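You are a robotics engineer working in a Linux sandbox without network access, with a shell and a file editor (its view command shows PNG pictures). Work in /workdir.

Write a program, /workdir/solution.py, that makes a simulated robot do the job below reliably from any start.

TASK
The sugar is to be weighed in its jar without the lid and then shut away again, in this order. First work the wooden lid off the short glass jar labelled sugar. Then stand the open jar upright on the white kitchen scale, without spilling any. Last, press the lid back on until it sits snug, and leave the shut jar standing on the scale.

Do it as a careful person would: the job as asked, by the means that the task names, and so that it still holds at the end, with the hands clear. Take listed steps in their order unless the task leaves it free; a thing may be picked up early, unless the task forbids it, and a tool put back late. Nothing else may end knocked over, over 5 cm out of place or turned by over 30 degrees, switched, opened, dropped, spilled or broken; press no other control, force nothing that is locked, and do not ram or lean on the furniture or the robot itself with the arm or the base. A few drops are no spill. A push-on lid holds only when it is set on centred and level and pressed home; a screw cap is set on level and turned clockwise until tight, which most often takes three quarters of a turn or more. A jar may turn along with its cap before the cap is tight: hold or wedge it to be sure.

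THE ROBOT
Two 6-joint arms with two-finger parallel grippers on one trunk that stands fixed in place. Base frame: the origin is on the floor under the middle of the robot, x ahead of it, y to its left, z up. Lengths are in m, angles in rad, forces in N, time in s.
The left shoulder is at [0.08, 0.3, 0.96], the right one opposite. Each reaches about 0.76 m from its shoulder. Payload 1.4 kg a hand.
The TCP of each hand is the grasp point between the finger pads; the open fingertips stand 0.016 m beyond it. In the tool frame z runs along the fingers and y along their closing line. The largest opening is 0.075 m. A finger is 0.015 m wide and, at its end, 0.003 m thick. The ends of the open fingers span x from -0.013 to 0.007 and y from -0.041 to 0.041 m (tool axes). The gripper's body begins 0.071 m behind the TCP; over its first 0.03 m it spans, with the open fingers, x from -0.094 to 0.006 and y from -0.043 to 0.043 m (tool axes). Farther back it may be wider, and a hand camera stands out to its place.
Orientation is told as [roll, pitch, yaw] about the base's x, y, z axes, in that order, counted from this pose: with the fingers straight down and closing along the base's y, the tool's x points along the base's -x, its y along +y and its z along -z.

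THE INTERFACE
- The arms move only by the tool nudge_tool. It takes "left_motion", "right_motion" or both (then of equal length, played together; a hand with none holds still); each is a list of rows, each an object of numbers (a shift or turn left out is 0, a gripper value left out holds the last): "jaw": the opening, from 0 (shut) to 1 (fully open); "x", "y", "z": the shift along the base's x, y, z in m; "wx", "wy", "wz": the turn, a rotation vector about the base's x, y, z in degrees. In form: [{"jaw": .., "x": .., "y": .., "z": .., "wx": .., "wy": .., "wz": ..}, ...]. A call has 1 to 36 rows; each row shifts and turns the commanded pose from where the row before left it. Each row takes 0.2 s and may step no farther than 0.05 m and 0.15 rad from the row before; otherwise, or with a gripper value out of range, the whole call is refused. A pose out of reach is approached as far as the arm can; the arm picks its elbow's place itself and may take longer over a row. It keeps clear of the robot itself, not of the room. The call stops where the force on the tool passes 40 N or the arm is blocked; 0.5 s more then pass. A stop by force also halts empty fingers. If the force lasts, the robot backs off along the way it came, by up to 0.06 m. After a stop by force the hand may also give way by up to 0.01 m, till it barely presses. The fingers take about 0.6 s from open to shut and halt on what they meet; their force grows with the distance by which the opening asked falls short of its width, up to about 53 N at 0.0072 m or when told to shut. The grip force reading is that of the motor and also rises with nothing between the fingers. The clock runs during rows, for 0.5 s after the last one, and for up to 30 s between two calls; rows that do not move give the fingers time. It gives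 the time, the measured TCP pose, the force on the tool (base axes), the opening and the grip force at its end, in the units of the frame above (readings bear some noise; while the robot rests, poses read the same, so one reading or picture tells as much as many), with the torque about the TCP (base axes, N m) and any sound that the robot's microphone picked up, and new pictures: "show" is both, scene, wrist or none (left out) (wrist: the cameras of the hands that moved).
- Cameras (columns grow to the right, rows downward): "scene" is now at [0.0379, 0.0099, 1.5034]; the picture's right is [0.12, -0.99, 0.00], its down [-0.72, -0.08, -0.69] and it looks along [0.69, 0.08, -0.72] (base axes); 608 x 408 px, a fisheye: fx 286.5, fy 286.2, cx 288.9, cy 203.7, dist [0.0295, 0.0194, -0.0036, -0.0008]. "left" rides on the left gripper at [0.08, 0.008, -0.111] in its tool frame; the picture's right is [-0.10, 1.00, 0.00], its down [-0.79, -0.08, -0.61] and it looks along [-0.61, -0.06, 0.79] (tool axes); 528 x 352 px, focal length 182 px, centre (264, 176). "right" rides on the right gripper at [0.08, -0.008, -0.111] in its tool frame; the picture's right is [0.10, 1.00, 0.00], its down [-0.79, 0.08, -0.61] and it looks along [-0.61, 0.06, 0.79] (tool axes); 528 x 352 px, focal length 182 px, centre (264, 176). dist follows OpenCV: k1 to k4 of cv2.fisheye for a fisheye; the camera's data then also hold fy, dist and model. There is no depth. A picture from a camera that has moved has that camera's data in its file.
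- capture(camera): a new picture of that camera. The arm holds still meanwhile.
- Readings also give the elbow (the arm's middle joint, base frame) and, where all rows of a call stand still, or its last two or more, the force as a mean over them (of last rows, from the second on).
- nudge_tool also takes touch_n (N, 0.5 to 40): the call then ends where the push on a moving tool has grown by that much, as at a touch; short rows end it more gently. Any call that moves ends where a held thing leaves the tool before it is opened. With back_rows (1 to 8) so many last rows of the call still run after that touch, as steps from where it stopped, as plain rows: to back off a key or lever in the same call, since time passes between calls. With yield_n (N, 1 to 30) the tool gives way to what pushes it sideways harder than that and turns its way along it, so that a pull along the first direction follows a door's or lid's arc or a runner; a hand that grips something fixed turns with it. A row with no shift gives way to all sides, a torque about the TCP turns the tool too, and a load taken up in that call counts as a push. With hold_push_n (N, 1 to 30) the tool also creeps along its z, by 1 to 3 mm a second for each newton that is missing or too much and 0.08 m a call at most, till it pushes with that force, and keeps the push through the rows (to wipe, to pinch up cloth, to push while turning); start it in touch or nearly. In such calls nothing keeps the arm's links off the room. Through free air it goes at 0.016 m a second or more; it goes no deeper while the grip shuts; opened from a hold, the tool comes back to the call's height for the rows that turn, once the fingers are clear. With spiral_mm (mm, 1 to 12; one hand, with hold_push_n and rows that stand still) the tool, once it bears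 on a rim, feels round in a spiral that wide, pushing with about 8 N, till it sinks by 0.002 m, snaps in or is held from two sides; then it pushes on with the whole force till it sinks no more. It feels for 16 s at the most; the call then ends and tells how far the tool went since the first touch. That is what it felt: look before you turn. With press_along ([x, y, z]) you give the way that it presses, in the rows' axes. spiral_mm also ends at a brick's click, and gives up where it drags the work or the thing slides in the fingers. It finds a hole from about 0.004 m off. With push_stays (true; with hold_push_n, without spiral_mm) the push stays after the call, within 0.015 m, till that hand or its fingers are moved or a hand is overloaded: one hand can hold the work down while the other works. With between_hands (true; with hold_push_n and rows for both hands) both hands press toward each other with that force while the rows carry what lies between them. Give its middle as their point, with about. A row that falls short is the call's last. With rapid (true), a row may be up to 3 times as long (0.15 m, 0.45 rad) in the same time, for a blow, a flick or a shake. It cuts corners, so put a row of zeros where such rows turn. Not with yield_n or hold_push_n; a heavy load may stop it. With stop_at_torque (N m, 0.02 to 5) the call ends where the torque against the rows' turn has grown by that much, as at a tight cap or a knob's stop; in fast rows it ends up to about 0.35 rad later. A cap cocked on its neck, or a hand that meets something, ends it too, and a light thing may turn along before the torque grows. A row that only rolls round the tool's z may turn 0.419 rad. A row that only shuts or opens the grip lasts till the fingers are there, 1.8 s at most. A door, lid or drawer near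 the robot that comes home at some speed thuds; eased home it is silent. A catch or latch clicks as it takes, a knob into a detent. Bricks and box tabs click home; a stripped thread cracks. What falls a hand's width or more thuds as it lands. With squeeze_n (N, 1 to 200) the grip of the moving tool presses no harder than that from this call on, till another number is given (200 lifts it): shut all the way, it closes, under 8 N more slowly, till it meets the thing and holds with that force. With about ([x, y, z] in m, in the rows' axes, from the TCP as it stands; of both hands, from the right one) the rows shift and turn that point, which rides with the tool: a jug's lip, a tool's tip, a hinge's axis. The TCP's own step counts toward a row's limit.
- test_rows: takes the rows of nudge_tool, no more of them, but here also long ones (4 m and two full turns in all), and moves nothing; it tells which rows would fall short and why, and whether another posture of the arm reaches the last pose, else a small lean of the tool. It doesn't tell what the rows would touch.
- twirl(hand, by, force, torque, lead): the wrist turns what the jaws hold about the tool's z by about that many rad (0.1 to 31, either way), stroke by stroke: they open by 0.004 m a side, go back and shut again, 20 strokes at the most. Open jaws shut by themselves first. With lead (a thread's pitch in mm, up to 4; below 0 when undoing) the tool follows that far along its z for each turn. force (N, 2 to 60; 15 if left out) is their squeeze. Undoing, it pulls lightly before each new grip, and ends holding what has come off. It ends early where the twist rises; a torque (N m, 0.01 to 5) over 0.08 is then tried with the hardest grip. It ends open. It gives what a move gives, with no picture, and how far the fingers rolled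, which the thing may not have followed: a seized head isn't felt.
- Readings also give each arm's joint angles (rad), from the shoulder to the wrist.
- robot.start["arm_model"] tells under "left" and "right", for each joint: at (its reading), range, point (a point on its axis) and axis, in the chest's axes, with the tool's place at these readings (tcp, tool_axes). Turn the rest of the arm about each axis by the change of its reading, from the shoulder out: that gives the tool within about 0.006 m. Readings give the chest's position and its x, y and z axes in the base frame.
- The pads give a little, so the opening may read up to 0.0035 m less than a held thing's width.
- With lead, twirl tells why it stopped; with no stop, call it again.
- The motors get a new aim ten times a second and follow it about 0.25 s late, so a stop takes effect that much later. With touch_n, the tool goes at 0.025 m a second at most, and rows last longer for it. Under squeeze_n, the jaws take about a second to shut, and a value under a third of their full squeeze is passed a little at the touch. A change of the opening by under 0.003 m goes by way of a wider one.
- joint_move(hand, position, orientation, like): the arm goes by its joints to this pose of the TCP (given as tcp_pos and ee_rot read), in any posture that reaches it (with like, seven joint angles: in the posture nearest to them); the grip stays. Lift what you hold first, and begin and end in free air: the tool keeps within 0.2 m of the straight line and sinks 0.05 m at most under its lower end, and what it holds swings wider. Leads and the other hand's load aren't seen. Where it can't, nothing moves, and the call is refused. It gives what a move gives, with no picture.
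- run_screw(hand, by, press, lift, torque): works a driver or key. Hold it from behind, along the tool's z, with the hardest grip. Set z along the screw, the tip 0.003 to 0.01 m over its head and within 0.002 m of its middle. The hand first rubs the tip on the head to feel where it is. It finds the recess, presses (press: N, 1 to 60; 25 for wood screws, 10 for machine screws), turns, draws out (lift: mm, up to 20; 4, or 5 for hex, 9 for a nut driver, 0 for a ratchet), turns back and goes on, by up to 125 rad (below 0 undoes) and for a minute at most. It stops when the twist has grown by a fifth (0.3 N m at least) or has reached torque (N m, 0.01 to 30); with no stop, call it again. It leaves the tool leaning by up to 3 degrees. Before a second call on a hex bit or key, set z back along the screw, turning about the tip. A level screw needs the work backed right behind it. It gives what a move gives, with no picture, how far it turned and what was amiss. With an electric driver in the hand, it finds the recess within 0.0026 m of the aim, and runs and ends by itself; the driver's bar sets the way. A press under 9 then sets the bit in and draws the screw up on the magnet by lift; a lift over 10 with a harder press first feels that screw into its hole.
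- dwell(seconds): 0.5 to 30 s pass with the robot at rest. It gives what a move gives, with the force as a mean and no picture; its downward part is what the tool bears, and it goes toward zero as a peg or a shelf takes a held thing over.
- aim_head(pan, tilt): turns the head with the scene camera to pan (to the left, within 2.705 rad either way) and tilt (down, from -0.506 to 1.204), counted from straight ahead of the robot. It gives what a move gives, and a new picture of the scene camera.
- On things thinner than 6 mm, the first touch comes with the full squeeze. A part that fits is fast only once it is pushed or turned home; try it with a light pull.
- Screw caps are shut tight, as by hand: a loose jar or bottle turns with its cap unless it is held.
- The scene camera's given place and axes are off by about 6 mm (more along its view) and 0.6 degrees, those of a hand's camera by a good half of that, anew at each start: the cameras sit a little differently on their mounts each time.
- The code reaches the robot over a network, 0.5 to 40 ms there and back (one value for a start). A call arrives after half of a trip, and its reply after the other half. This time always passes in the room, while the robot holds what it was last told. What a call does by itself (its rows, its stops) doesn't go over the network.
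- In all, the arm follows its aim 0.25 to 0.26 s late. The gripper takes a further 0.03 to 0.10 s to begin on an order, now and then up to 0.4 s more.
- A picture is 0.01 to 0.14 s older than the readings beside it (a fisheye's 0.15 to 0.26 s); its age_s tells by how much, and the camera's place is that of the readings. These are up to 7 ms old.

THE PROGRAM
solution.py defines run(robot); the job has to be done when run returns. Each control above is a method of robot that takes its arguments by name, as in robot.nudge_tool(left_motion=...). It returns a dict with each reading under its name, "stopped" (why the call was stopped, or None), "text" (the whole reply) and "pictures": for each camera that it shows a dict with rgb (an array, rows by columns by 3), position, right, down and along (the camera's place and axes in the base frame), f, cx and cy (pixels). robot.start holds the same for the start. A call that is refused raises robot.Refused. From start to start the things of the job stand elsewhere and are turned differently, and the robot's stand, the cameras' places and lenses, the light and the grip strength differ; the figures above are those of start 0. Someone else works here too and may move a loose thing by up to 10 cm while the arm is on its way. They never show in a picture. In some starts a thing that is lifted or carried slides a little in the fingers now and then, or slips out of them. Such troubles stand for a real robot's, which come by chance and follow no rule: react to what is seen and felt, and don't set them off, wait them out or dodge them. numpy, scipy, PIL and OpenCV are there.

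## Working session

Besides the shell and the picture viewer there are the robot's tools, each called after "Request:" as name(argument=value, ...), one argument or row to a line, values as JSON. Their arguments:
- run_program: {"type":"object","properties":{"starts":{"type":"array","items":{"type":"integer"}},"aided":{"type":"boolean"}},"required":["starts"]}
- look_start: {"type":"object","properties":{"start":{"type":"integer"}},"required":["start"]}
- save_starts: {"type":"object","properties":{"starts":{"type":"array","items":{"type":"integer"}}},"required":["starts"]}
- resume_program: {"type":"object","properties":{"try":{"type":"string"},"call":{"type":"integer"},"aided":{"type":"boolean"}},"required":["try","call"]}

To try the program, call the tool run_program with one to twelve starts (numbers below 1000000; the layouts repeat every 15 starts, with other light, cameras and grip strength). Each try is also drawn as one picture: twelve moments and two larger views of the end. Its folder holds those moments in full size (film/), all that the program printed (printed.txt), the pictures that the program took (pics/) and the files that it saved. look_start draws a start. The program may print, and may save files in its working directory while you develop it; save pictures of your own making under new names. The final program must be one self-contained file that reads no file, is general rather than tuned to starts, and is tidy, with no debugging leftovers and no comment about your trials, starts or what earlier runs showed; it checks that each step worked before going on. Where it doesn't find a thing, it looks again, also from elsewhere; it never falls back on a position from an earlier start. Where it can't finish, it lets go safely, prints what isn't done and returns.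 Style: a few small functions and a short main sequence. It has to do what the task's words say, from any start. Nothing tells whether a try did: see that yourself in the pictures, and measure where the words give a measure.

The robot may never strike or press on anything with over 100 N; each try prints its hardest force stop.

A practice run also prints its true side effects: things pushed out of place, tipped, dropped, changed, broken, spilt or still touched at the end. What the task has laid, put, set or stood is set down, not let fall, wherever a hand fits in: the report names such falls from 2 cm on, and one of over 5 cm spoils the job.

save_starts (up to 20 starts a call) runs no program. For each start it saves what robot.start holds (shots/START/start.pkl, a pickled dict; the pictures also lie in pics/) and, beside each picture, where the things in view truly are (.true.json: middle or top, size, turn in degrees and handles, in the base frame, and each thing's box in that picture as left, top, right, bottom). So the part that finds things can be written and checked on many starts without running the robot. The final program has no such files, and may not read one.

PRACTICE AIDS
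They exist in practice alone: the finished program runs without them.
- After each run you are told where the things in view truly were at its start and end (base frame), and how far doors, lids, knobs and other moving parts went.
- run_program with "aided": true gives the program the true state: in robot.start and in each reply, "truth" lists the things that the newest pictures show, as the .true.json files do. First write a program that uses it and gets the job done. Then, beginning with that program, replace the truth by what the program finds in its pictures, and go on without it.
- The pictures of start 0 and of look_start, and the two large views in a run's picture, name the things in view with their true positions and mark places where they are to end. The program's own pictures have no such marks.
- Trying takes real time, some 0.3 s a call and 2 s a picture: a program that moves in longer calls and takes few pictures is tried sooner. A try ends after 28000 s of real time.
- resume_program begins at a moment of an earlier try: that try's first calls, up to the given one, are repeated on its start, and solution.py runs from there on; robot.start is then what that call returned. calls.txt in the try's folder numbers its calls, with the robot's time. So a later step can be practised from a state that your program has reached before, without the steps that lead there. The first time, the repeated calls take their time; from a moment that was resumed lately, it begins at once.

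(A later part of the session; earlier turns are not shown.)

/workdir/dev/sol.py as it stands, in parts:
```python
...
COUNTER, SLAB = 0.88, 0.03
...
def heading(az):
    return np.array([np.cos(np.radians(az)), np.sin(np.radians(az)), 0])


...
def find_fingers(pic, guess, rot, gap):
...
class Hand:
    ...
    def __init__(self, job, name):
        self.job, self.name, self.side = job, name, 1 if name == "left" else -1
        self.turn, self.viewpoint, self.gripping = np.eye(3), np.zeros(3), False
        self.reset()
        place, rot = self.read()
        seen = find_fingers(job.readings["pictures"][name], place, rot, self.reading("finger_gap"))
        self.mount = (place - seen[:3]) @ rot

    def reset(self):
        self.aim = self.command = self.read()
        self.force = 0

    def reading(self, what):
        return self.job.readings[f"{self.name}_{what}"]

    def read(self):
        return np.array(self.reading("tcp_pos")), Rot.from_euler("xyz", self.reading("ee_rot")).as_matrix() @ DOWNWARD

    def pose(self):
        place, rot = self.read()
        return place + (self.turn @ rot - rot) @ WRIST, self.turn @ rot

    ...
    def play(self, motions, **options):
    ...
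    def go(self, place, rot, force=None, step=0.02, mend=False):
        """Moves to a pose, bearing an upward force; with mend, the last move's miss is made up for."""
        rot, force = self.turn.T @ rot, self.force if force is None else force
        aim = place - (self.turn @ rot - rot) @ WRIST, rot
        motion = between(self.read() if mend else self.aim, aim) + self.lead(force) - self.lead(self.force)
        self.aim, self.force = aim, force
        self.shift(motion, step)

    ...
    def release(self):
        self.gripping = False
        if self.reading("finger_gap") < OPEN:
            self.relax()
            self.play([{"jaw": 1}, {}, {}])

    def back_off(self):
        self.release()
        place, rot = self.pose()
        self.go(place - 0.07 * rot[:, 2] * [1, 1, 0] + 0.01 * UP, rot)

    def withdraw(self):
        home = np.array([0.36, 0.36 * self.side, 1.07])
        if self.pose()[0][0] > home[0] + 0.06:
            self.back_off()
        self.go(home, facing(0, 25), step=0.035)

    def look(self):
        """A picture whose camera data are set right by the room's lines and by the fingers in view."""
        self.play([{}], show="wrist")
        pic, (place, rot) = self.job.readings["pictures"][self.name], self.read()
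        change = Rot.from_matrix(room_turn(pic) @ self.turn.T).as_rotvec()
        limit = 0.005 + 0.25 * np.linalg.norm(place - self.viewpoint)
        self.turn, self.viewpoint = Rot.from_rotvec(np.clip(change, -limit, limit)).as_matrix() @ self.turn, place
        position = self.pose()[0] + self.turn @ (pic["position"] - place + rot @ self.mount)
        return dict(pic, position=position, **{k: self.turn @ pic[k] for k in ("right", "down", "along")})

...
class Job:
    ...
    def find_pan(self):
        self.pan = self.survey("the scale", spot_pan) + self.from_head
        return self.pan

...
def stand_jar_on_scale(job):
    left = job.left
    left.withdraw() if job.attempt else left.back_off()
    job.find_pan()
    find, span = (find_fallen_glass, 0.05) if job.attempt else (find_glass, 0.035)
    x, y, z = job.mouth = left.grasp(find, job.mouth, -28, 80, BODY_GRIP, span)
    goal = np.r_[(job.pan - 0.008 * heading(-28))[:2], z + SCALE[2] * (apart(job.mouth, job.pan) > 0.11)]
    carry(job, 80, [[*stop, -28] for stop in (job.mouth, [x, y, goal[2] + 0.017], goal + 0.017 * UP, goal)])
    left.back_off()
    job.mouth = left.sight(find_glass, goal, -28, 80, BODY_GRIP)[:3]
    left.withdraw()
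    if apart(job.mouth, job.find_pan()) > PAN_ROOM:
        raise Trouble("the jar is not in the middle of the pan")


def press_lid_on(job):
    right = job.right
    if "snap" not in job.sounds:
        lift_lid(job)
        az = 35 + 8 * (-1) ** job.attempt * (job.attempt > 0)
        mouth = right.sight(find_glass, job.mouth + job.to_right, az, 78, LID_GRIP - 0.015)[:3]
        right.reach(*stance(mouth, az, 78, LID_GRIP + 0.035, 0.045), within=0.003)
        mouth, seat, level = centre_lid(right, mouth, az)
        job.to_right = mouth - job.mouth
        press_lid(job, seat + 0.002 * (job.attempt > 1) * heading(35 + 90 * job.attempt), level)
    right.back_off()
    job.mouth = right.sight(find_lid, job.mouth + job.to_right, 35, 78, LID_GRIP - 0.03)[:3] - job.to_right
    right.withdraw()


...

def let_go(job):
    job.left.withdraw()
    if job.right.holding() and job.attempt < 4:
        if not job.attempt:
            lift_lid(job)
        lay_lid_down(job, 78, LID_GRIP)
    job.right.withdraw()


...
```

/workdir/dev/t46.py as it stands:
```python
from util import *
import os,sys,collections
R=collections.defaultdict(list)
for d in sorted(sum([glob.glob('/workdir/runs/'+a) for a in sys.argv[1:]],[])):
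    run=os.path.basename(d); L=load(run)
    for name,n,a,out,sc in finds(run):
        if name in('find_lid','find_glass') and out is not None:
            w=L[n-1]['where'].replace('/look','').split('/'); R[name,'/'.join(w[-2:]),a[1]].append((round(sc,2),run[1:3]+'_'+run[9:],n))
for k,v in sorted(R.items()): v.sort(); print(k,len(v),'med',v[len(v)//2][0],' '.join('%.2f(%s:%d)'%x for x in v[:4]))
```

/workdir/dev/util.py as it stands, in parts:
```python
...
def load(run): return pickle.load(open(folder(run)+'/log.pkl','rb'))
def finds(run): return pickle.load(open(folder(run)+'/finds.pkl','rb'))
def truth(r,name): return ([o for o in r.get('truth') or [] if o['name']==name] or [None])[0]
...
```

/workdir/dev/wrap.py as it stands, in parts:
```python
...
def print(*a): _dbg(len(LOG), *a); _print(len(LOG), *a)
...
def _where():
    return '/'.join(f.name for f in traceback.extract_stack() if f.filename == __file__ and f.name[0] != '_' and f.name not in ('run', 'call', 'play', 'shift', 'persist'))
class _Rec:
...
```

```bash
cd /workdir/dev; cat > t48.py <<'EOF'
from util import *
import sys
L=load(sys.argv[1])
for r in L[int(sys.argv[2])-1:int(sys.argv[3])]:
    rows=r['args'][1].get('right_motion') or []
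    d=np.array([[w.get(c,0) for c in 'xyz'] for w in rows]).sum(0)*1e3 if rows else None
    j=truth(r,'sugar jar'); o=truth(r,'sugar jar lid'); p=np.array(r['right_tcp_pos'])*1e3
    print(r['n'],r['where'][-18:],len(rows),d,'at',p,'F',np.array(r['right_contact_force']),r['right_finger_gap'],'jar',j and np.array(j['centre'])*1e3,j and j['tilt'],'lid-seat',j and o and (np.array(o['centre'])-j['centre'])*1e3-[0,0,53],o and o['tilt'],r.get('heard') or '')
EOF
python t48.py 024_start21 256 280; echo; python t48.py 024_start24 274 290
```

```text
256 entre_lid/reach/go 1 [8.4 4.3 2.1] at [ 693.9   35.3 1056.5] F [-3.9 -1.7  1.3] 0.0697 jar [628. -78. 952.] 0 lid-seat [ 64. 116.  56.] 2 
257 entre_lid/reach/go 1 [8.4 4.3 2.1] at [ 693.9   35.3 1056.6] F [-4.  -1.   0.6] 0.0697 jar [628. -78. 952.] 0 lid-seat [ 64. 116.  56.] 2 
258 entre_lid/reach/go 1 [8.4 4.3 2. ] at [ 693.9   35.2 1056.6] F [-2.4 -1.1  0.7] 0.0697 jar [628. -78. 952.] 0 lid-seat [ 64. 116.  56.] 2 
259 entre_lid/reach/go 1 [8.4 4.4 2. ] at [ 694.    35.2 1056.6] F [-2.4 -0.9  0.5] 0.0697 jar [628. -78. 952.] 0 lid-seat [ 64. 116.  56.] 2 
260 press_lid/reach/go 3 [ 6.7  3.2 -8. ] at [ 694.5   35.5 1043.4] F [-3.4 -1.4  0.3] 0.0697 jar [628. -78. 952.] 0 lid-seat [ 62. 116.  44.] 3 
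261 press_lid/reach/go 1 [6.2 2.9 5.2] at [ 694.2   35.6 1045.5] F [-0.4  1.   0.7] 0.0697 jar [628. -78. 952.] 0 lid-seat [ 62. 116.  44.] 3 
262 press_lid/reach/go 1 [6.5 2.8 3.1] at [ 694.2   35.6 1045.5] F [-0.8  0.8  0.7] 0.0697 jar [628. -78. 952.] 0 lid-seat [ 62. 116.  44.] 3 
263 press_lid/reach/go 3 [ 6.5  2.8 -3.9] at [ 694.9   35.8 1046.4] F [ 0.3 -0.1  0. ] 0.0697 jar [628. -78. 952.] 0 lid-seat [ 64. 116.  45.] 2 
264 press_lid/reach/go 1 [ 5.8  2.6 -4.8] at [ 695.4   36.2 1044.8] F [-4.2 -1.8 -0.7] 0.0697 jar [628. -78. 952.] 0 lid-seat [ 64. 117.  44.] 2 
265 press_lid/reach/go 1 [ 5.3  2.2 -3.2] at [ 696.3   36.4 1046. ] F [-2.4 -1.3 -0.3] 0.0697 jar [628. -78. 952.] 0 lid-seat [ 65. 117.  45.] 2 
266 id_on/press_lid/go 10 [  1.    0.1 -38.2] at [ 695.6   35.8 1005.2] F [ 5.2  2.9 -1.8] 0.0697 jar [628. -78. 952.] 0 lid-seat [ 63. 115.   2.] 7 
267 _on/lift_lid/relax 1 [0. 0. 0.] at [ 695.6   35.6 1004.1] F [ 2.8  1.5 -0.4] 0.0697 jar [628. -78. 952.] 0 lid-seat [ 63. 115.   1.] 7 
268 lid_on/lift_lid/go 8 [ 0.   0.  74.9] at [ 695.1   35.4 1012.7] F [ 1.5  1.6 -0.6] 0.0697 jar [628. -78. 952.] 0 lid-seat [ 63. 115.  10.] 6 
269 _on/lift_lid/relax 1 [0. 0. 0.] at [ 695.1   35.3 1012.3] F [-0.4  0.3 -1.3] 0.0697 jar [628. -78. 952.] 0 lid-seat [ 63. 115.  10.] 6 
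270 lid_on/lift_lid/go 7 [ 0.   0.  67.4] at [ 694.7   35.2 1009.1] F [ 2.4  1.5 -0.9] 0.0697 jar [628. -78. 952.] 0 lid-seat [ 62. 114.   6.] 7 
271 _on/lift_lid/relax 1 [0. 0. 0.] at [ 694.8   35.1 1009.1] F [ 2.2  1.7 -0.3] 0.0697 jar [628. -78. 952.] 0 lid-seat [ 62. 114.   6.] 7 
272 lid_on/lift_lid/go 8 [ 0.  0. 71.] at [ 693.3   34.1 1015.2] F [-2.4 -1.3 -2. ] 0.0697 jar [628. -78. 952.] 0 lid-seat [ 61. 114.  13.] 6 
273 _on/lift_lid/relax 1 [0. 0. 0.] at [ 693.3   34.  1015.5] F [-1.5 -0.6 -0.9] 0.0697 jar [628. -78. 952.] 0 lid-seat [ 61. 114.  13.] 6 
274 lid_on/lift_lid/go 7 [ 0.   0.  64.9] at [ 692.6   33.9 1039.4] F [-3.1 -2.   1.3] 0.0697 jar [628. -78. 952.] 0 lid-seat [ 62. 114.  28.] 5 
275 _on/lift_lid/relax 1 [0. 0. 0.] at [ 691.2   32.8 1033.9] F [-2.3  0.2  0.4] 0.0697 jar [628. -78. 952.] 0 lid-seat [ 61. 114.  33.] 5 
276 _on/lift_lid/relax 1 [-1.4 -1.1 -5.5] at [ 689.8   32.  1026.4] F [0.1 0.3 1.6] 0.0697 jar [628. -78. 952.] 0 lid-seat [ 60. 113.  27.] 6 
277 _on/lift_lid/relax 1 [-1.4 -0.8 -7.5] at [ 689.3   31.3 1009.5] F [-3.4 -0.5  0.1] 0.0697 jar [628. -78. 952.] 0 lid-seat [ 58. 112.   8.] 8 
278 lid_on/lift_lid/go 6 [ 2.8  1.9 53.6] at [ 689.    31.3 1027.1] F [-2.4  0.2  1.5] 0.0697 jar [628. -78. 952.] 0 lid-seat [ 58. 112.  12.] 9 
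279 let_go/withdraw/go 0 None at [ 687.8   30.7 1024.8] F [-2.8 -1.6  0.4] 0.0697 jar [628. -78. 952.] 0 lid-seat [ 58. 112.  24.] 7 
280 _go/lift_lid/relax 1 [-1.2 -0.6 -2.3] at [ 687.4   30.9 1020.5] F [-0.3  0.9  0.3] 0.0697 jar [628. -78. 952.] 0 lid-seat [ 58. 112.  19.] 8 

274 entre_lid/reach/go 2 [19.2 23.5 23.4] at [ 689.    10.3 1063.2] F [-1.5 -1.7 -0.1] 0.068 jar [626. -51. 952.] 0 lid-seat [62. 57. 50.] 1 
275 press_lid/reach/go 9 [19.2 23.5 13.3] at [ 688.5   10.9 1062.8] F [-1.4 -1.4  0. ] 0.068 jar [626. -51. 952.] 0 lid-seat [61. 57. 50.] 1 
276 press_lid/reach/go 2 [19.7 22.9 13.7] at [ 688.5   11.  1062.8] F [-0.6 -0.7  0.2] 0.068 jar [626. -51. 952.] 0 lid-seat [61. 57. 50.] 1 
277 press_lid/reach/go 2 [19.7 22.8 13.7] at [ 688.2   11.7 1063. ] F [ 0.1 -0.3  0.4] 0.068 jar [626. -51. 952.] 0 lid-seat [61. 58. 50.] 1 
278 press_lid/reach/go 8 [20.  22.1  6.5] at [ 688.2   11.7 1063. ] F [ 0.3 -0.4  0. ] 0.068 jar [626. -51. 952.] 0 lid-seat [61. 58. 50.] 1 
279 press_lid/reach/go 2 [20.  22.1  6.5] at [ 688.1   12.6 1057.4] F [0.7 0.7 0.5] 0.068 jar [626. -51. 952.] 0 lid-seat [61. 59. 44.] 2 
280 press_lid/reach/go 2 [20.1 21.2 12.1] at [ 688.1   12.7 1057.4] F [ 1.6 -0.3 -0.9] 0.068 jar [626. -51. 952.] 0 lid-seat [61. 59. 44.] 2 
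281 id_on/press_lid/go 9 [ 16.4  19.1 -20.2] at [ 686.    13.3 1048.8] F [-6.5 -3.  -1.6] 0.068 jar [626. -51. 952.] 0 lid-seat [58. 59. 36.] 3 
282 _on/lift_lid/relax 1 [0. 0. 0.] at [ 685.7   13.2 1058.2] F [-2.2 -0.5 -0.7] 0.068 jar [626. -51. 952.] 0 lid-seat [58. 59. 45.] 2 
283 lid_on/lift_lid/go 6 [ 0.  -0.  54.6] at [ 684.6   13.  1068.4] F [-4.3 -2.7  0.5] 0.068 jar [626. -51. 952.] 0 lid-seat [58. 59. 56.] 1 
284 _on/lift_lid/relax 1 [0. 0. 0.] at [ 684.6   13.1 1068.8] F [-1.8 -1.3  0.5] 0.068 jar [626. -51. 952.] 0 lid-seat [58. 59. 56.] 1 
285 lid_on/lift_lid/go 4 [ 0.  0. 35.] at [ 684.2   12.9 1069.2] F [-3.1 -1.6  1.3] 0.068 jar [626. -51. 952.] 0 lid-seat [57. 59. 57.] 1 
286 _on/lift_lid/relax 1 [0. 0. 0.] at [ 684.    12.8 1069.7] F [-0.4  0.   1.2] 0.068 jar [626. -51. 952.] 0 lid-seat [57. 59. 57.] 1 
287 lid_on/lift_lid/go 4 [ 0.   0.  34.2] at [ 682.8   12.6 1072.8] F [-0.4 -1.   0.2] 0.068 jar [626. -51. 952.] 0 lid-seat [56. 59. 60.] 1 
288 _on/lift_lid/relax 1 [0. 0. 0.] at [ 682.6   12.5 1072.3] F [-1.3 -0.2  1. ] 0.068 jar [626. -51. 952.] 0 lid-seat [56. 59. 59.] 1 
289 lid_on/lift_lid/go 4 [ 0.   0.  30.6] at [ 682.4   12.2 1072.6] F [-0.4 -0.8 -0.2] 0.068 jar [626. -51. 952.] 0 lid-seat [55. 59. 59.] 1 
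290 _on/lift_lid/relax 1 [0. 0. 0.] at [ 682.5   12.2 1072.5] F [ 0.1 -0.3  1. ] 0.068 jar [626. -51. 952.] 0 lid-seat [55. 59. 60.] 1 
```

```bash
cd /workdir/dev; python - <<'EOF'
s=open('sol.py').read()
def rep(a,b):
    global s
    assert s.count(a)==1,(s.count(a),a); s=s.replace(a,b)
rep("""    def withdraw(self):
        home = np.array([0.36, 0.36 * self.side, 1.07])
        if self.pose()[0][0] > home[0] + 0.06:
            self.back_off()
""","""    def withdraw(self):
        \"\"\"Lets go, rises over the jar's height so as not to drag it along, and rests in front of the counter.\"\"\"
        home = np.array([0.36, 0.36 * self.side, 1.07])
        if self.pose()[0][0] > home[0] + 0.06:
            self.release()
            place, rot = self.pose()
            self.go(np.r_[place[:2], max(place[2], COUNTER + 0.15)], rot)
            self.back_off()
""")
rep("""def let_go(job):
    job.left.withdraw()
""","""def let_go(job):
    if job.left.gripping:
        job.left.back_off()
    job.left.withdraw()
""")
open('sol.py','w').write(s)
EOF
cat sol.py wrap.py > ../solution.py
```

```text
(no output)
```

Request:
run_program(
  starts=[30,31,32,33,34,35,36,37,38,39,40,41],
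  aided=true,
)

```text
start 30: the program ran to its end; ended at 204 s after 172 calls; force stops 0; side effects: none; picture: runs/029_start30/film.png
truly, at the start (base frame, m): sugar jar middle [0.513, -0.002, 0.934], turned 5.0 degrees; kitchen scale pan top [0.58, -0.162, 0.898], turned 0.0 degrees; kitchen scale middle [0.58, -0.18, 0.889], turned 0.0 degrees; cutlery drawer middle [0.698, 0.285, 0.743], slid to 0.0 (shut 0.0, open 0.4); sugar jar lid middle [0.513, -0.002, 0.987], turned 5.0 degrees; left food cupboard door middle [0.513, -0.214, 0.475], turned to 0.0 degrees (shut 0.0, open 95.0); slice of bread middle [0.834, -0.35, 0.893]; side plate middle [0.835, -0.35, 0.89], turned -90.0 degrees; teaspoon middle [0.805, 0.405, 0.887], turned -18.0 degrees
truly, at the end (base frame, m): sugar jar middle [0.567, -0.152, 0.952], turned -6.0 degrees; kitchen scale pan top [0.58, -0.162, 0.898], turned 0.0 degrees; sugar jar lid middle [0.567, -0.152, 1.005], turned -39.0 degrees; kitchen scale middle [0.58, -0.18, 0.889], turned 0.0 degrees; kitchen scale tare button middle [0.635, -0.266, 0.899], slid to -0.0 (shut 0.0, open 0.002)
truly, parts that move: cutlery drawer slides from 0 (shut) to 400 (open) mm: 0 at the start, 0 to 0 on the way, 0 at the end; left food cupboard door turns from 0 (shut) to 95 (open) degrees: 0 at the start, 0 to 0 on the way, 0 at the end; toaster browning dial turns from 0 (shut) to 250 (open) degrees: 100 at the start, 100 to 100 on the way, 100 at the end; kitchen scale tare button slides from 0 (shut) to 2 (open) mm: -0 at the start, -0 to -0 on the way, -0 at the end
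98 stand_jar_on_scale: the left hand has nothing in its grip
99 stand_jar_on_scale: stopped in row 1 (left hand): the held thing left the tool; the commanded pose is now the measured one
172 Done: the shut jar stands on the scale.

start 31: the program ran to its end; ended at 248 s after 207 calls; force stops 0; side effects: none; picture: runs/029_start31/film.png
truly, at the start (base frame, m): sugar jar middle [0.672, 0.193, 0.934], turned 143.0 degrees; kitchen scale pan top [0.68, -0.112, 0.898], turned 0.0 degrees; sugar jar lid middle [0.672, 0.193, 0.987], turned 143.0 degrees; kitchen scale middle [0.68, -0.13, 0.889], turned 0.0 degrees; cutlery drawer middle [0.798, 0.335, 0.743], slid to 0.0 (shut 0.0, open 0.4)
truly, at the end (base frame, m): sugar jar middle [0.672, -0.111, 0.952], turned 109.0 degrees; kitchen scale pan top [0.68, -0.112, 0.898], turned 0.0 degrees; sugar jar lid middle [0.672, -0.111, 1.005], turned 80.0 degrees; kitchen scale middle [0.68, -0.13, 0.889], turned 0.0 degrees; kitchen scale tare button middle [0.735, -0.216, 0.899], slid to -0.0 (shut 0.0, open 0.002)
truly, parts that move: cutlery drawer slides from 0 (shut) to 400 (open) mm: 0 at the start, 0 to 0 on the way, 0 at the end; kitchen scale tare button slides from 0 (shut) to 2 (open) mm: -0 at the start, -0 to -0 on the way, -0 at the end; kettle switch turns from 0 (shut) to 14 (open) degrees: 0 at the start, 0 to 0 on the way, 0 at the end; toaster browning dial turns from 0 (shut) to 250 (open) degrees: 100 at the start, 100 to 100 on the way, 100 at the end
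34 work_lid_off: the jar has slipped
131 stand_jar_on_scale: stopped in row 3 (left hand): the held thing left the tool; the commanded pose is now the measured one
207 Done: the shut jar stands on the scale.

start 32: the program ran to its end; ended at 177 s after 151 calls; force stops 0; side effects: none; picture: runs/029_start32/film.png
truly, at the start (base frame, m): sugar jar middle [0.67, 0.072, 0.934], turned -42.0 degrees; kitchen scale pan top [0.63, -0.112, 0.898], turned 0.0 degrees; kitchen scale middle [0.63, -0.13, 0.889], turned 0.0 degrees; sugar jar lid middle [0.67, 0.072, 0.987], turned -42.0 degrees; cutlery drawer middle [0.748, 0.335, 0.743], slid to 0.0 (shut 0.0, open 0.4)
truly, at the end (base frame, m): sugar jar middle [0.613, -0.102, 0.952], turned -62.0 degrees; kitchen scale pan top [0.63, -0.112, 0.898], turned 0.0 degrees; sugar jar lid middle [0.613, -0.102, 1.005], turned -99.0 degrees; kitchen scale tare button middle [0.685, -0.216, 0.899], slid to -0.0 (shut 0.0, open 0.002); kitchen scale middle [0.63, -0.13, 0.889], turned 0.0 degrees
truly, parts that move: cutlery drawer slides from 0 (shut) to 400 (open) mm: 0 at the start, 0 to 0 on the way, 0 at the end; kitchen scale tare button slides from 0 (shut) to 2 (open) mm: -0 at the start, -0 to -0 on the way, -0 at the end; kettle switch turns from 0 (shut) to 14 (open) degrees: 0 at the start, 0 to 0 on the way, 0 at the end; toaster browning dial turns from 0 (shut) to 250 (open) degrees: 100 at the start, 100 to 100 on the way, 100 at the end
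151 Done: the shut jar stands on the scale.

start 33: the program ran to its end; ended at 186 s after 153 calls; force stops 0; side effects: none; picture: runs/029_start33/film.png
truly, at the start (base frame, m): sugar jar middle [0.584, 0.248, 0.934], turned 156.0 degrees; kitchen scale pan top [0.63, -0.062, 0.898], turned 0.0 degrees; sugar jar lid middle [0.584, 0.248, 0.987], turned 156.0 degrees; kitchen scale tare button middle [0.685, -0.166, 0.899], slid to -0.0 (shut 0.0, open 0.002); kitchen scale middle [0.63, -0.08, 0.889], turned 0.0 degrees; cutlery drawer middle [0.748, 0.385, 0.743], slid to 0.0 (shut 0.0, open 0.4)
truly, at the end (base frame, m): sugar jar middle [0.626, -0.052, 0.952], turned 123.0 degrees; kitchen scale pan top [0.63, -0.062, 0.898], turned 0.0 degrees; sugar jar lid middle [0.626, -0.052, 1.005], turned 86.0 degrees; kitchen scale tare button middle [0.685, -0.166, 0.899], slid to -0.0 (shut 0.0, open 0.002); kitchen scale middle [0.63, -0.08, 0.889], turned 0.0 degrees
truly, parts that move: kitchen scale tare button slides from 0 (shut) to 2 (open) mm: -0 at the start, -0 to -0 on the way, -0 at the end; cutlery drawer slides from 0 (shut) to 400 (open) mm: 0 at the start, 0 to 0 on the way, 0 at the end; kettle switch turns from 0 (shut) to 14 (open) degrees: 0 at the start, 0 to 0 on the way, 0 at the end; toaster browning dial turns from 0 (shut) to 250 (open) degrees: 100 at the start, 100 to 100 on the way, 100 at the end
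153 Done: the shut jar stands on the scale.

start 34: the program ran to its end; ended at 184 s after 163 calls; force stops 0; side effects: none; picture: runs/029_start34/film.png
truly, at the start (base frame, m): sugar jar middle [0.673, 0.11, 0.934], turned -143.0 degrees; kitchen scale pan top [0.63, -0.062, 0.898], turned 0.0 degrees; kitchen scale tare button middle [0.685, -0.166, 0.899], slid to -0.0 (shut 0.0, open 0.002); kitchen scale middle [0.63, -0.08, 0.889], turned 0.0 degrees; sugar jar lid middle [0.673, 0.11, 0.987], turned -143.0 degrees; cutlery drawer middle [0.748, 0.385, 0.743], slid to 0.0 (shut 0.0, open 0.4)
truly, at the end (base frame, m): sugar jar middle [0.618, -0.056, 0.952], turned -164.0 degrees; kitchen scale pan top [0.63, -0.062, 0.898], turned 0.0 degrees; sugar jar lid middle [0.618, -0.056, 1.005], turned 160.0 degrees; kitchen scale tare button middle [0.685, -0.166, 0.899], slid to -0.0 (shut 0.0, open 0.002); kitchen scale middle [0.63, -0.08, 0.889], turned 0.0 degrees
truly, parts that move: kitchen scale tare button slides from 0 (shut) to 2 (open) mm: -0 at the start, -0 to -0 on the way, -0 at the end; cutlery drawer slides from 0 (shut) to 400 (open) mm: 0 at the start, 0 to 0 on the way, 0 at the end; kettle switch turns from 0 (shut) to 14 (open) degrees: 0 at the start, 0 to 0 on the way, 0 at the end; toaster browning dial turns from 0 (shut) to 250 (open) degrees: 100 at the start, 100 to 100 on the way, 100 at the end
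163 Done: the shut jar stands on the scale.

start 35: the program ran to its end; ended at 223 s after 192 calls; force stops 0; side effects: none; picture: runs/029_start35/film.png
truly, at the start (base frame, m): sugar jar middle [0.619, 0.2, 0.934], turned 13.0 degrees; kitchen scale pan top [0.63, -0.112, 0.898], turned 0.0 degrees; sugar jar lid middle [0.619, 0.2, 0.987], turned 13.0 degrees; kitchen scale middle [0.63, -0.13, 0.889], turned 0.0 degrees; kitchen scale tare button middle [0.685, -0.216, 0.899], slid to -0.0 (shut 0.0, open 0.002); cutlery drawer middle [0.748, 0.335, 0.743], slid to 0.0 (shut 0.0, open 0.4)
truly, at the end (base frame, m): sugar jar middle [0.628, -0.101, 0.952], turned -13.0 degrees; kitchen scale pan top [0.63, -0.112, 0.898], turned 0.0 degrees; sugar jar lid middle [0.628, -0.101, 1.005], turned -53.0 degrees; kitchen scale middle [0.63, -0.13, 0.889], turned 0.0 degrees; kitchen scale tare button middle [0.685, -0.216, 0.899], slid to -0.0 (shut 0.0, open 0.002)
truly, parts that move: kitchen scale tare button slides from 0 (shut) to 2 (open) mm: -0 at the start, -0 to -0 on the way, -0 at the end; cutlery drawer slides from 0 (shut) to 400 (open) mm: 0 at the start, 0 to 0 on the way, 0 at the end; toaster browning dial turns from 0 (shut) to 250 (open) degrees: 100 at the start, 100 to 100 on the way, 100 at the end
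116 stand_jar_on_scale: stopped in row 3 (left hand): the held thing left the tool; the commanded pose is now the measured one
192 Done: the shut jar stands on the scale.

start 36: the program ran to its end; ended at 222 s after 186 calls; force stops 0; side effects: none; picture: runs/029_start36/film.png
truly, at the start (base frame, m): sugar jar middle [0.687, 0.116, 0.934], turned -26.0 degrees; kitchen scale pan top [0.58, -0.112, 0.898], turned 0.0 degrees; kitchen scale middle [0.58, -0.13, 0.889], turned 0.0 degrees; cutlery drawer middle [0.698, 0.335, 0.743], slid to 0.0 (shut 0.0, open 0.4); sugar jar lid middle [0.687, 0.116, 0.987], turned -26.0 degrees; slice of bread middle [0.834, -0.3, 0.893]; side plate middle [0.835, -0.3, 0.89], turned -90.0 degrees; egg middle [0.791, -0.513, 0.908], turned 162.0 degrees; left food cupboard door middle [0.513, -0.164, 0.475], turned to 0.0 degrees (shut 0.0, open 95.0)
truly, at the end (base frame, m): sugar jar middle [0.577, -0.107, 0.952], turned -50.0 degrees; kitchen scale pan top [0.58, -0.112, 0.898], turned 0.0 degrees; sugar jar lid middle [0.577, -0.107, 1.005], turned -92.0 degrees; kitchen scale tare button middle [0.635, -0.216, 0.899], slid to -0.0 (shut 0.0, open 0.002); kitchen scale middle [0.58, -0.13, 0.889], turned 0.0 degrees
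truly, parts that move: cutlery drawer slides from 0 (shut) to 400 (open) mm: 0 at the start, 0 to 0 on the way, 0 at the end; left food cupboard door turns from 0 (shut) to 95 (open) degrees: 0 at the start, 0 to 0 on the way, 0 at the end; kitchen scale tare button slides from 0 (shut) to 2 (open) mm: -0 at the start, -0 to -0 on the way, -0 at the end; kettle switch turns from 0 (shut) to 14 (open) degrees: 0 at the start, 0 to 0 on the way, 0 at the end; kettle lid turns from 0 (shut) to 82 (open) degrees: -0 at the start, -0 to -0 on the way, -0 at the end; toaster browning dial turns from 0 (shut) to 250 (open) degrees: 100 at the start, 100 to 100 on the way, 100 at the end
147 press_lid_on: the lid does not sink over the neck
186 Done: the shut jar stands on the scale.

start 37: the program ran to its end; ended at 194 s after 170 calls; force stops 0; side effects: none; picture: runs/029_start37/film.png
truly, at the start (base frame, m): sugar jar middle [0.581, 0.047, 0.934], turned 81.0 degrees; kitchen scale pan top [0.63, -0.112, 0.898], turned 0.0 degrees; kitchen scale middle [0.63, -0.13, 0.889], turned 0.0 degrees; sugar jar lid middle [0.581, 0.047, 0.987], turned 81.0 degrees; cutlery drawer middle [0.748, 0.335, 0.743], slid to 0.0 (shut 0.0, open 0.4)
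truly, at the end (base frame, m): sugar jar middle [0.621, -0.106, 0.952], turned 68.0 degrees; kitchen scale pan top [0.63, -0.112, 0.898], turned 0.0 degrees; sugar jar lid middle [0.621, -0.106, 1.005], turned 30.0 degrees; kitchen scale middle [0.63, -0.13, 0.889], turned 0.0 degrees; kitchen scale tare button middle [0.685, -0.216, 0.899], slid to -0.0 (shut 0.0, open 0.002)
truly, parts that move: cutlery drawer slides from 0 (shut) to 400 (open) mm: 0 at the start, 0 to 0 on the way, 0 at the end; kettle switch turns from 0 (shut) to 14 (open) degrees: 0 at the start, 0 to 0 on the way, 0 at the end; toaster browning dial turns from 0 (shut) to 250 (open) degrees: 100 at the start, 100 to 100 on the way, 100 at the end; kitchen scale tare button slides from 0 (shut) to 2 (open) mm: -0 at the start, -0 to -0 on the way, -0 at the end
170 Done: the shut jar stands on the scale.

start 38: the program ran to its end; ended at 180 s after 155 calls; force stops 0; side effects: none; picture: runs/029_start38/film.png
truly, at the start (base frame, m): sugar jar middle [0.641, 0.111, 0.934], turned 35.0 degrees; kitchen scale pan top [0.58, -0.062, 0.898], turned 0.0 degrees; kitchen scale tare button middle [0.635, -0.166, 0.899], slid to -0.0 (shut 0.0, open 0.002); kitchen scale middle [0.58, -0.08, 0.889], turned 0.0 degrees; sugar jar lid middle [0.641, 0.111, 0.987], turned 35.0 degrees; cutlery drawer middle [0.698, 0.385, 0.743], slid to 0.0 (shut 0.0, open 0.4); egg middle [0.791, -0.463, 0.908], turned 162.0 degrees; slice of bread middle [0.834, -0.25, 0.893]; side plate middle [0.835, -0.25, 0.89], turned -90.0 degrees; cereal bowl middle [0.81, -0.46, 0.914], turned -90.0 degrees
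truly, at the end (base frame, m): sugar jar middle [0.571, -0.056, 0.952], turned 10.0 degrees; kitchen scale pan top [0.58, -0.062, 0.898], turned 0.0 degrees; sugar jar lid middle [0.571, -0.056, 1.005], turned -26.0 degrees; kitchen scale tare button middle [0.635, -0.166, 0.899], slid to -0.0 (shut 0.0, open 0.002); kitchen scale middle [0.58, -0.08, 0.889], turned 0.0 degrees
truly, parts that move: kitchen scale tare button slides from 0 (shut) to 2 (open) mm: -0 at the start, -0 to -0 on the way, -0 at the end; cutlery drawer slides from 0 (shut) to 400 (open) mm: 0 at the start, 0 to 0 on the way, 0 at the end; kettle switch turns from 0 (shut) to 14 (open) degrees: 0 at the start, 0 to 0 on the way, 0 at the end; toaster browning dial turns from 0 (shut) to 250 (open) degrees: 100 at the start, 100 to 100 on the way, 100 at the end
155 Done: the shut jar stands on the scale.

start 39: the program ran to its end; ended at 196 s after 162 calls; force stops 0; side effects: none; picture: runs/029_start39/film.png
truly, at the start (base frame, m): sugar jar middle [0.571, 0.242, 0.934], turned -156.0 degrees; kitchen scale pan top [0.63, -0.062, 0.898], turned 0.0 degrees; sugar jar lid middle [0.571, 0.242, 0.987], turned -156.0 degrees; kitchen scale tare button middle [0.685, -0.166, 0.899], slid to -0.0 (shut 0.0, open 0.002); kitchen scale middle [0.63, -0.08, 0.889], turned 0.0 degrees; cutlery drawer middle [0.748, 0.385, 0.743], slid to 0.0 (shut 0.0, open 0.4)
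truly, at the end (base frame, m): sugar jar middle [0.625, -0.051, 0.952], turned 172.0 degrees; kitchen scale pan top [0.63, -0.062, 0.898], turned 0.0 degrees; sugar jar lid middle [0.625, -0.051, 1.005], turned 138.0 degrees; kitchen scale tare button middle [0.685, -0.166, 0.899], slid to -0.0 (shut 0.0, open 0.002); kitchen scale middle [0.63, -0.08, 0.889], turned 0.0 degrees
truly, parts that move: kitchen scale tare button slides from 0 (shut) to 2 (open) mm: -0 at the start, -0 to -0 on the way, -0 at the end; cutlery drawer slides from 0 (shut) to 400 (open) mm: 0 at the start, 0 to 0 on the way, 0 at the end; kettle switch turns from 0 (shut) to 14 (open) degrees: 0 at the start, 0 to 0 on the way, 0 at the end; toaster browning dial turns from 0 (shut) to 250 (open) degrees: 100 at the start, 100 to 100 on the way, 100 at the end
162 Done: the shut jar stands on the scale.

start 40: the program ran to its end; ended at 182 s after 149 calls; force stops 0; side effects: none; picture: runs/029_start40/film.png
truly, at the start (base frame, m): sugar jar middle [0.641, 0.103, 0.934], turned 87.0 degrees; kitchen scale pan top [0.68, -0.062, 0.898], turned 0.0 degrees; sugar jar lid middle [0.641, 0.103, 0.987], turned 87.0 degrees; kitchen scale middle [0.68, -0.08, 0.889], turned 0.0 degrees; kitchen scale tare button middle [0.735, -0.166, 0.899], slid to -0.0 (shut 0.0, open 0.002); cutlery drawer middle [0.798, 0.385, 0.743], slid to 0.0 (shut 0.0, open 0.4)
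truly, at the end (base frame, m): sugar jar middle [0.668, -0.054, 0.952], turned 64.0 degrees; kitchen scale pan top [0.68, -0.062, 0.898], turned 0.0 degrees; sugar jar lid middle [0.668, -0.054, 1.005], turned 24.0 degrees; kitchen scale tare button middle [0.735, -0.166, 0.899], slid to -0.0 (shut 0.0, open 0.002); kitchen scale middle [0.68, -0.08, 0.889], turned 0.0 degrees
truly, parts that move: kitchen scale tare button slides from 0 (shut) to 2 (open) mm: -0 at the start, -0 to -0 on the way, -0 at the end; cutlery drawer slides from 0 (shut) to 400 (open) mm: 0 at the start, 0 to 0 on the way, 0 at the end; kettle switch turns from 0 (shut) to 14 (open) degrees: 0 at the start, 0 to 0 on the way, 0 at the end; toaster browning dial turns from 0 (shut) to 250 (open) degrees: 100 at the start, 100 to 100 on the way, 100 at the end
149 Done: the shut jar stands on the scale.

start 41: the program ran to its end; ended at 182 s after 157 calls; force stops 0; side effects: none; picture: runs/029_start41/film.png
truly, at the start (base frame, m): sugar jar middle [0.676, 0.093, 0.934], turned -146.0 degrees; kitchen scale pan top [0.68, -0.062, 0.898], turned 0.0 degrees; kitchen scale middle [0.68, -0.08, 0.889], turned 0.0 degrees; sugar jar lid middle [0.676, 0.093, 0.987], turned -146.0 degrees; kitchen scale tare button middle [0.735, -0.166, 0.899], slid to -0.0 (shut 0.0, open 0.002); cutlery drawer middle [0.798, 0.385, 0.743], slid to 0.0 (shut 0.0, open 0.4)
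truly, at the end (base frame, m): sugar jar middle [0.673, -0.057, 0.952], turned -168.0 degrees; kitchen scale pan top [0.68, -0.062, 0.898], turned 0.0 degrees; sugar jar lid middle [0.673, -0.057, 1.005], turned 156.0 degrees; kitchen scale tare button middle [0.735, -0.166, 0.899], slid to -0.0 (shut 0.0, open 0.002); kitchen scale middle [0.68, -0.08, 0.889], turned 0.0 degrees
truly, parts that move: kitchen scale tare button slides from 0 (shut) to 2 (open) mm: -0 at the start, -0 to -0 on the way, -0 at the end; cutlery drawer slides from 0 (shut) to 400 (open) mm: 0 at the start, 0 to 0 on the way, 0 at the end; kettle switch turns from 0 (shut) to 14 (open) degrees: 0 at the start, 0 to 0 on the way, 0 at the end; toaster browning dial turns from 0 (shut) to 250 (open) degrees: 100 at the start, 100 to 100 on the way, 100 at the end
157 Done: the shut jar stands on the scale.
```

```bash
cd /workdir/dev; cat > t49.py <<'EOF'
from util import *
import os,sys
for d in sorted(sum([glob.glob('/workdir/runs/'+a) for a in sys.argv[1:]],[])):
    run=os.path.basename(d); L=load(run)
    sx=[truth(r,'kitchen scale') for r in L if truth(r,'kitchen scale')][0]['centre'][0]
    J=[(r,truth(r,'sugar jar')) for r in L if truth(r,'sugar jar')]
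    e=min((o['centre'][0]-sx+.095)*1e3 for r,o in J if r['n']>25); t=max((o['tilt'],r['n'],r['where'][:9]+r['where'][-14:]) for r,o in J)
    rocks=sum('rock_lid/pulse' in r['where'] for r in L); pulses=sum('press_lid/pulse' in r['where'] for r in L); looks=sum('centre_lid/look' in r['where'] for r in L)
    offs=[]
    for i,r in enumerate(L):
        if r['where'].endswith('press_lid/go'):
            a,b=truth(L[i-1],'sugar jar'),truth(L[i-1],'sugar jar lid'); a2,b2=truth(r,'sugar jar'),truth(r,'sugar jar lid')
            if a and b: offs.append('%s t%d -> %s t%d'%(np.round((np.array(b['centre'])-a['centre'])*1e3-[0,0,53]).astype(int),b['tilt'],np.round((np.array(b2['centre'])-a2['centre'])*1e3-[0,0,53]).astype(int),b2['tilt']))
    F=max((np.linalg.norm(r[h+'_contact_force']),r['n'],r['where'][-16:]) for r in L for h in('left','right') if h+'_contact_force' in r)
    print(run[4:],'edge %.0f'%e,'tilt',t,'rocks',rocks,'looks',looks,'pulses',pulses,'|',' ; '.join(offs),'| F %.0f'%F[0],F[2])
EOF
python t49.py '029*'; python t42.py '029*'; python t41.py 029_start30 96 102
```

```text
start30 edge 28 tilt (2, 121, 'stand_jarheck_hold/look') rocks 1 looks 3 pulses 2 | [-1  0  7] t1 -> [1 0 1] t1 | F 14 n_scale/carry/go
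start31 edge 49 tilt (2, 154, 'stand_jarheck_hold/look') rocks 1 looks 4 pulses 2 | [ 0 -1  6] t1 -> [-2 -2  2] t1 | F 19 e/carry/reach/go
start32 edge 32 tilt (3, 103, 'stand_jarheck_hold/look') rocks 1 looks 2 pulses 3 | [0 1 8] t1 -> [-1  1  1] t0 | F 13 n_scale/carry/go
start33 edge 48 tilt (2, 106, 'stand_jarheck_hold/look') rocks 3 looks 2 pulses 3 | [0 0 6] t1 -> [0 0 1] t1 | F 12 n_scale/carry/go
start34 edge 37 tilt (2, 102, 'stand_jarheck_hold/look') rocks 1 looks 4 pulses 1 | [ 0 -1  8] t2 -> [1 0 2] t2 | F 12 n_scale/carry/go
start35 edge 41 tilt (2, 139, 'stand_jarheck_hold/look') rocks 1 looks 3 pulses 3 | [-1  1  8] t1 -> [1 0 1] t1 | F 13 n_scale/carry/go
start36 edge 45 tilt (2, 94, 'stand_jarscale/carry/go') rocks 1 looks 7 pulses 2 | [ 2 -2 11] t1 -> [ 2 -2 12] t1 ; [1 0 8] t1 -> [0 0 2] t1 | F 12 n_scale/carry/go
start37 edge 41 tilt (3, 38, 'work_lid_carry/reach/go') rocks 1 looks 3 pulses 2 | [-1 -1  5] t2 -> [1 1 2] t2 | F 10 tre_lid/reach/go
start38 edge 38 tilt (2, 96, 'stand_jarheck_hold/look') rocks 1 looks 3 pulses 3 | [-1 -1  7] t1 -> [1 0 1] t1 | F 12 n_scale/carry/go
start39 edge 36 tilt (2, 33, 'work_lid__edge/carry/go') rocks 1 looks 5 pulses 3 | [-1 -1  9] t1 -> [1 0 1] t1 | F 14 n_scale/carry/go
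start40 edge 34 tilt (4, 34, 'work_lid_carry/reach/go') rocks 1 looks 3 pulses 2 | [ 0  1 10] t1 -> [0 1 2] t1 | F 16 n_scale/carry/go
start41 edge 39 tilt (3, 38, 'work_lid__edge/carry/go') rocks 1 looks 3 pulses 2 | [ 1  0 16] t0 -> [0 1 2] t2 | F 14 f/grasp/reach/go
029_start30 l[96] 98(t+3):-69 tilt1
029_start31 l[24] 33(t+8):-23 tilt1 | l[129] 131(t+4):-80 tilt1 | r[103] 180(t+94):-8 tilt12
029_start32 
029_start33 
029_start34 
029_start35 l[114] 116(t+4):-79 tilt1 | l[133] 141(t+9):-5 tilt2
029_start36 
029_start37 
029_start38 
029_start39 
029_start40 
029_start41 
96 scale/grasp/grip t105.5 3 [0. 0. 0.] at [531.2   2.3 938.5] F [-2.5  0.8  0.9] 0.0716 jar [526.  -2. 934.] 0 rel -4 
97 n_scale/carry/go t107.3 6 [ 8.4 -5.7 56.4] at [531.7   1.7 943.1] F [-0.4  0.7 -5.9] 0.0716 jar [526.  -2. 937.] 1 rel -6 
98 n_scale/carry/go t108.9 3 [-1.2  0.8 29.5] at [ 539.7   -2.6 1009.5] F [ 1.2 -1.3 -2.4] 0.0 jar [527.  -2. 934.] 0 rel -76 
99 aw/release/relax t109.6 2 [  1.    0.3 -12. ] at [ 539.4   -2.8 1008.6] F [-0.1 -0.2  0. ] 0.0 jar [527.  -2. 934.] 0 rel -75 
100 aw/release/relax t110.3 1 [0. 0. 0.] at [ 539.4   -2.8 1008.7] F [-0.1  0.1  0.1] 0.0 jar [527.  -2. 934.] 0 rel -75 
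101 withdraw/release t112.4 3 [0. 0. 0.] at [ 539.6   -2.6 1008.7] F [-0.5  0.2 -1.2] 0.0747 jar [527.  -2. 934.] 0 rel -75 
102 cale/withdraw/go t113.2 1 [ 0.2  0.2 14. ] at [ 538.6   -2.3 1012. ] F [-0.7 -0.2 -2.9] 0.0747 jar [527.  -2. 934.] 0 rel -78 
```

```bash
cd /workdir/dev; cat > t50.py <<'EOF'
from util import *
import os,sys
S=[]
for d in sorted(sum([glob.glob('/workdir/runs/'+a) for a in sys.argv[1:]],[])):
    S+=[round(sc,2) for name,n,a,out,sc in finds(os.path.basename(d)) if name=='find_fingers']
print(sorted(S)[:8],np.median(S))
EOF
python t50.py '02[4-9]*'; python t46.py '028*' '029*' | cut -c1-150; grep -c "None" /workdir/runs/029*/debug.txt | tr '\n' ' '; grep -h "spot.* None\|find.* None" /workdir/runs/029*/debug.txt | sort | uniq -c
```

```text
[np.float64(0.81), np.float64(0.86), np.float64(0.87), np.float64(0.87), np.float64(0.88), np.float64(0.88), np.float64(0.88), np.float64(0.88)] 0.94
/workdir/runs/029_start30/debug.txt:2 /workdir/runs/029_start31/debug.txt:2 /workdir/runs/029_start32/debug.txt:2 /workdir/runs/029_start33/debug.txt:2 /workdir/runs/029_start34/debug.txt:2 /workdir/runs/029_start35/debug.txt:2 /workdir/runs/029_start36/debug.txt:2 /workdir/runs/029_start37/debug.txt:2 /workdir/runs/029_start38/debug.txt:2 /workdir/runs/029_start39/debug.txt:2 /workdir/runs/029_start40/debug.txt:2 /workdir/runs/029_start41/debug.txt:2 Traceback (most recent call last):
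  File "/workdir/dev/t46.py", line 8, in <module>
    w=L[n-1]['where'].replace('/look','').split('/'); R[name,'/'.join(w[-2:]),a[1]].append((round(sc,2),run[1:3]+'_'+run[9:],n))
                                                      ~^^^^^^^^^^^^^^^^^^^^^^^^^^^^
TypeError: unhashable type: 'list'
```

```bash
cd /workdir/dev; sed -i 's/,a\[1\]\]/,float(np.max(a[1]))]/' t46.py; python - <<'EOF'
s=open('sol.py').read()
def rep(a,b):
    global s
    assert s.count(a)==1,(s.count(a),a); s=s.replace(a,b)
rep("""        self.turn, self.viewpoint, self.gripping = np.eye(3), np.zeros(3), False
        self.reset()
        place, rot = self.read()
        seen = find_fingers(job.readings["pictures"][name], place, rot, self.reading("finger_gap"))
        self.mount = (place - seen[:3]) @ rot

""","""        self.turn, self.viewpoint, self.mount, self.gripping = np.eye(3), np.zeros(3), None, False
        self.reset()

""")
rep("""    def look(self):
        \"\"\"A picture whose camera data are set right by the room's lines and by the fingers in view.\"\"\"
        self.play([{}], show="wrist")
        pic, (place, rot) = self.job.readings["pictures"][self.name], self.read()
""","""    def picture(self):
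        self.play([{}], show="wrist")
        return self.job.readings["pictures"][self.name]

    def calibrate(self):
        \"\"\"Learns from the fingers in view how far the camera sits off its given place.\"\"\"
        pic, (place, rot) = self.picture(), self.read()
        self.mount = (place - find_fingers(pic, place, rot, self.reading("finger_gap"))[:3]) @ rot

    def look(self):
        \"\"\"A picture whose camera data are set right by the room's lines and by the calibration.\"\"\"
        pic, (place, rot) = self.picture(), self.read()
""")
rep("""    job.left.withdraw()
    job.right.withdraw()
    pan, edge =""","""    for hand in (job.left, job.right):
        if hand.mount is None:
            hand.calibrate()
        hand.withdraw()
    pan, edge =""")
rep("""    left.withdraw() if job.attempt else left.back_off()
    job.find_pan()
    find, span = (find_fallen_glass, 0.05) if job.attempt else (find_glass, 0.035)
""","""    if job.attempt:
        left.withdraw()
    else:
        left.back_off()
    job.find_pan()
    find, span = (find_fallen_glass, 0.05) if job.attempt else (find_glass, 0.035)
""")
rep("""        az = 35 + 8 * (-1) ** job.attempt * (job.attempt > 0)
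""","""        az = (35, 27, 43)[job.attempt % 3]
        aside = 0.002 * heading(35 + 90 * job.attempt) if job.attempt > 1 else 0
""")
rep("seat + 0.002 * (job.attempt > 1) * heading(35 + 90 * job.attempt), level)","seat + aside, level)")
rep("""def let_go(job):
""","""def let_go(job):
    \"\"\"Sets down what is held and clears the hands; a lid that will not come away is left on the jar.\"\"\"
""")
open('sol.py','w').write(s)
s=open('wrap.py').read()
rep("'persist'))","'persist', 'picture'))")
open('wrap.py','w').write(s)
EOF
cat sol.py wrap.py > ../solution.py; python t46.py '028*' '029*' | cut -c1-150
```

```text
('find_glass', 'carry/check_hold', 0.025) 25 med 0.44 0.31(29_37:36) 0.34(29_30:39) 0.34(29_32:46) 0.35(29_36:42)
('find_glass', 'grasp/sight', 0.035) 18 med 0.6 0.56(29_36:81) 0.57(28_5:88) 0.58(29_32:88) 0.58(29_35:100)
('find_glass', 'grasp/sight', 0.05) 8 med 0.59 0.55(28_5:126) 0.58(28_4:131) 0.58(28_9:112) 0.58(29_30:107)
('find_glass', 'press_lid_on/centre_lid', 0.015) 38 med 0.62 0.53(29_36:164) 0.53(29_36:168) 0.55(29_39:131) 0.56(29_39:135)
('find_glass', 'press_lid_on/centre_lid', 0.04) 19 med 0.63 0.54(28_6:131) 0.54(29_36:155) 0.55(29_36:123) 0.60(28_9:159)
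('find_glass', 'press_lid_on/sight', 0.035) 19 med 0.63 0.60(28_6:128) 0.60(29_30:146) 0.60(29_32:128) 0.61(28_12:126)
('find_glass', 'stand_jar_on_scale/grasp', 0.01) 26 med 0.55 0.46(29_32:94) 0.48(28_3:132) 0.51(28_4:104) 0.51(28_6:96)
('find_glass', 'stand_jar_on_scale/grasp', 0.03) 26 med 0.64 0.53(28_3:129) 0.56(29_32:90) 0.58(28_9:116) 0.59(29_30:109)
('find_glass', 'stand_jar_on_scale/sight', 0.035) 18 med 0.67 0.61(28_12:118) 0.61(29_36:110) 0.63(28_3:173) 0.64(29_31:170)
('find_lid', 'bring_to_edge/grasp', 0.01) 19 med 0.53 0.44(29_36:20) 0.47(29_31:21) 0.48(28_9:20) 0.49(29_37:19)
('find_lid', 'bring_to_edge/grasp', 0.03) 19 med 0.56 0.48(29_31:18) 0.48(29_31:49) 0.52(28_9:17) 0.52(29_36:16)
('find_lid', 'bring_to_edge/sight', 0.035) 17 med 0.85 0.79(29_30:12) 0.79(29_37:12) 0.80(29_38:12) 0.82(28_4:13)
('find_lid', 'bring_to_edge/sight', 0.11) 2 med 0.75 0.72(28_6:14) 0.75(28_12:15)
('find_lid', 'grasp/sight', 0.035) 37 med 0.83 0.45(28_4:67) 0.48(29_34:61) 0.56(29_30:14) 0.67(28_6:64)
('find_lid', 'press_lid_on/centre_lid', 0.025) 57 med 0.81 0.62(28_4:178) 0.64(29_41:140) 0.67(29_34:144) 0.68(29_40:131)
('find_lid', 'press_lid_on/sight', 0.035) 18 med 0.74 0.65(28_6:149) 0.71(28_4:190) 0.71(29_30:168) 0.73(29_31:203)
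('find_lid', 'work_lid_off/grasp', 0.01) 18 med 0.44 0.28(28_6:69) 0.39(28_12:67) 0.41(29_35:76) 0.42(29_32:71)
('find_lid', 'work_lid_off/grasp', 0.03) 18 med 0.53 0.46(28_4:69) 0.46(29_39:62) 0.46(29_41:60) 0.47(28_6:66)
```

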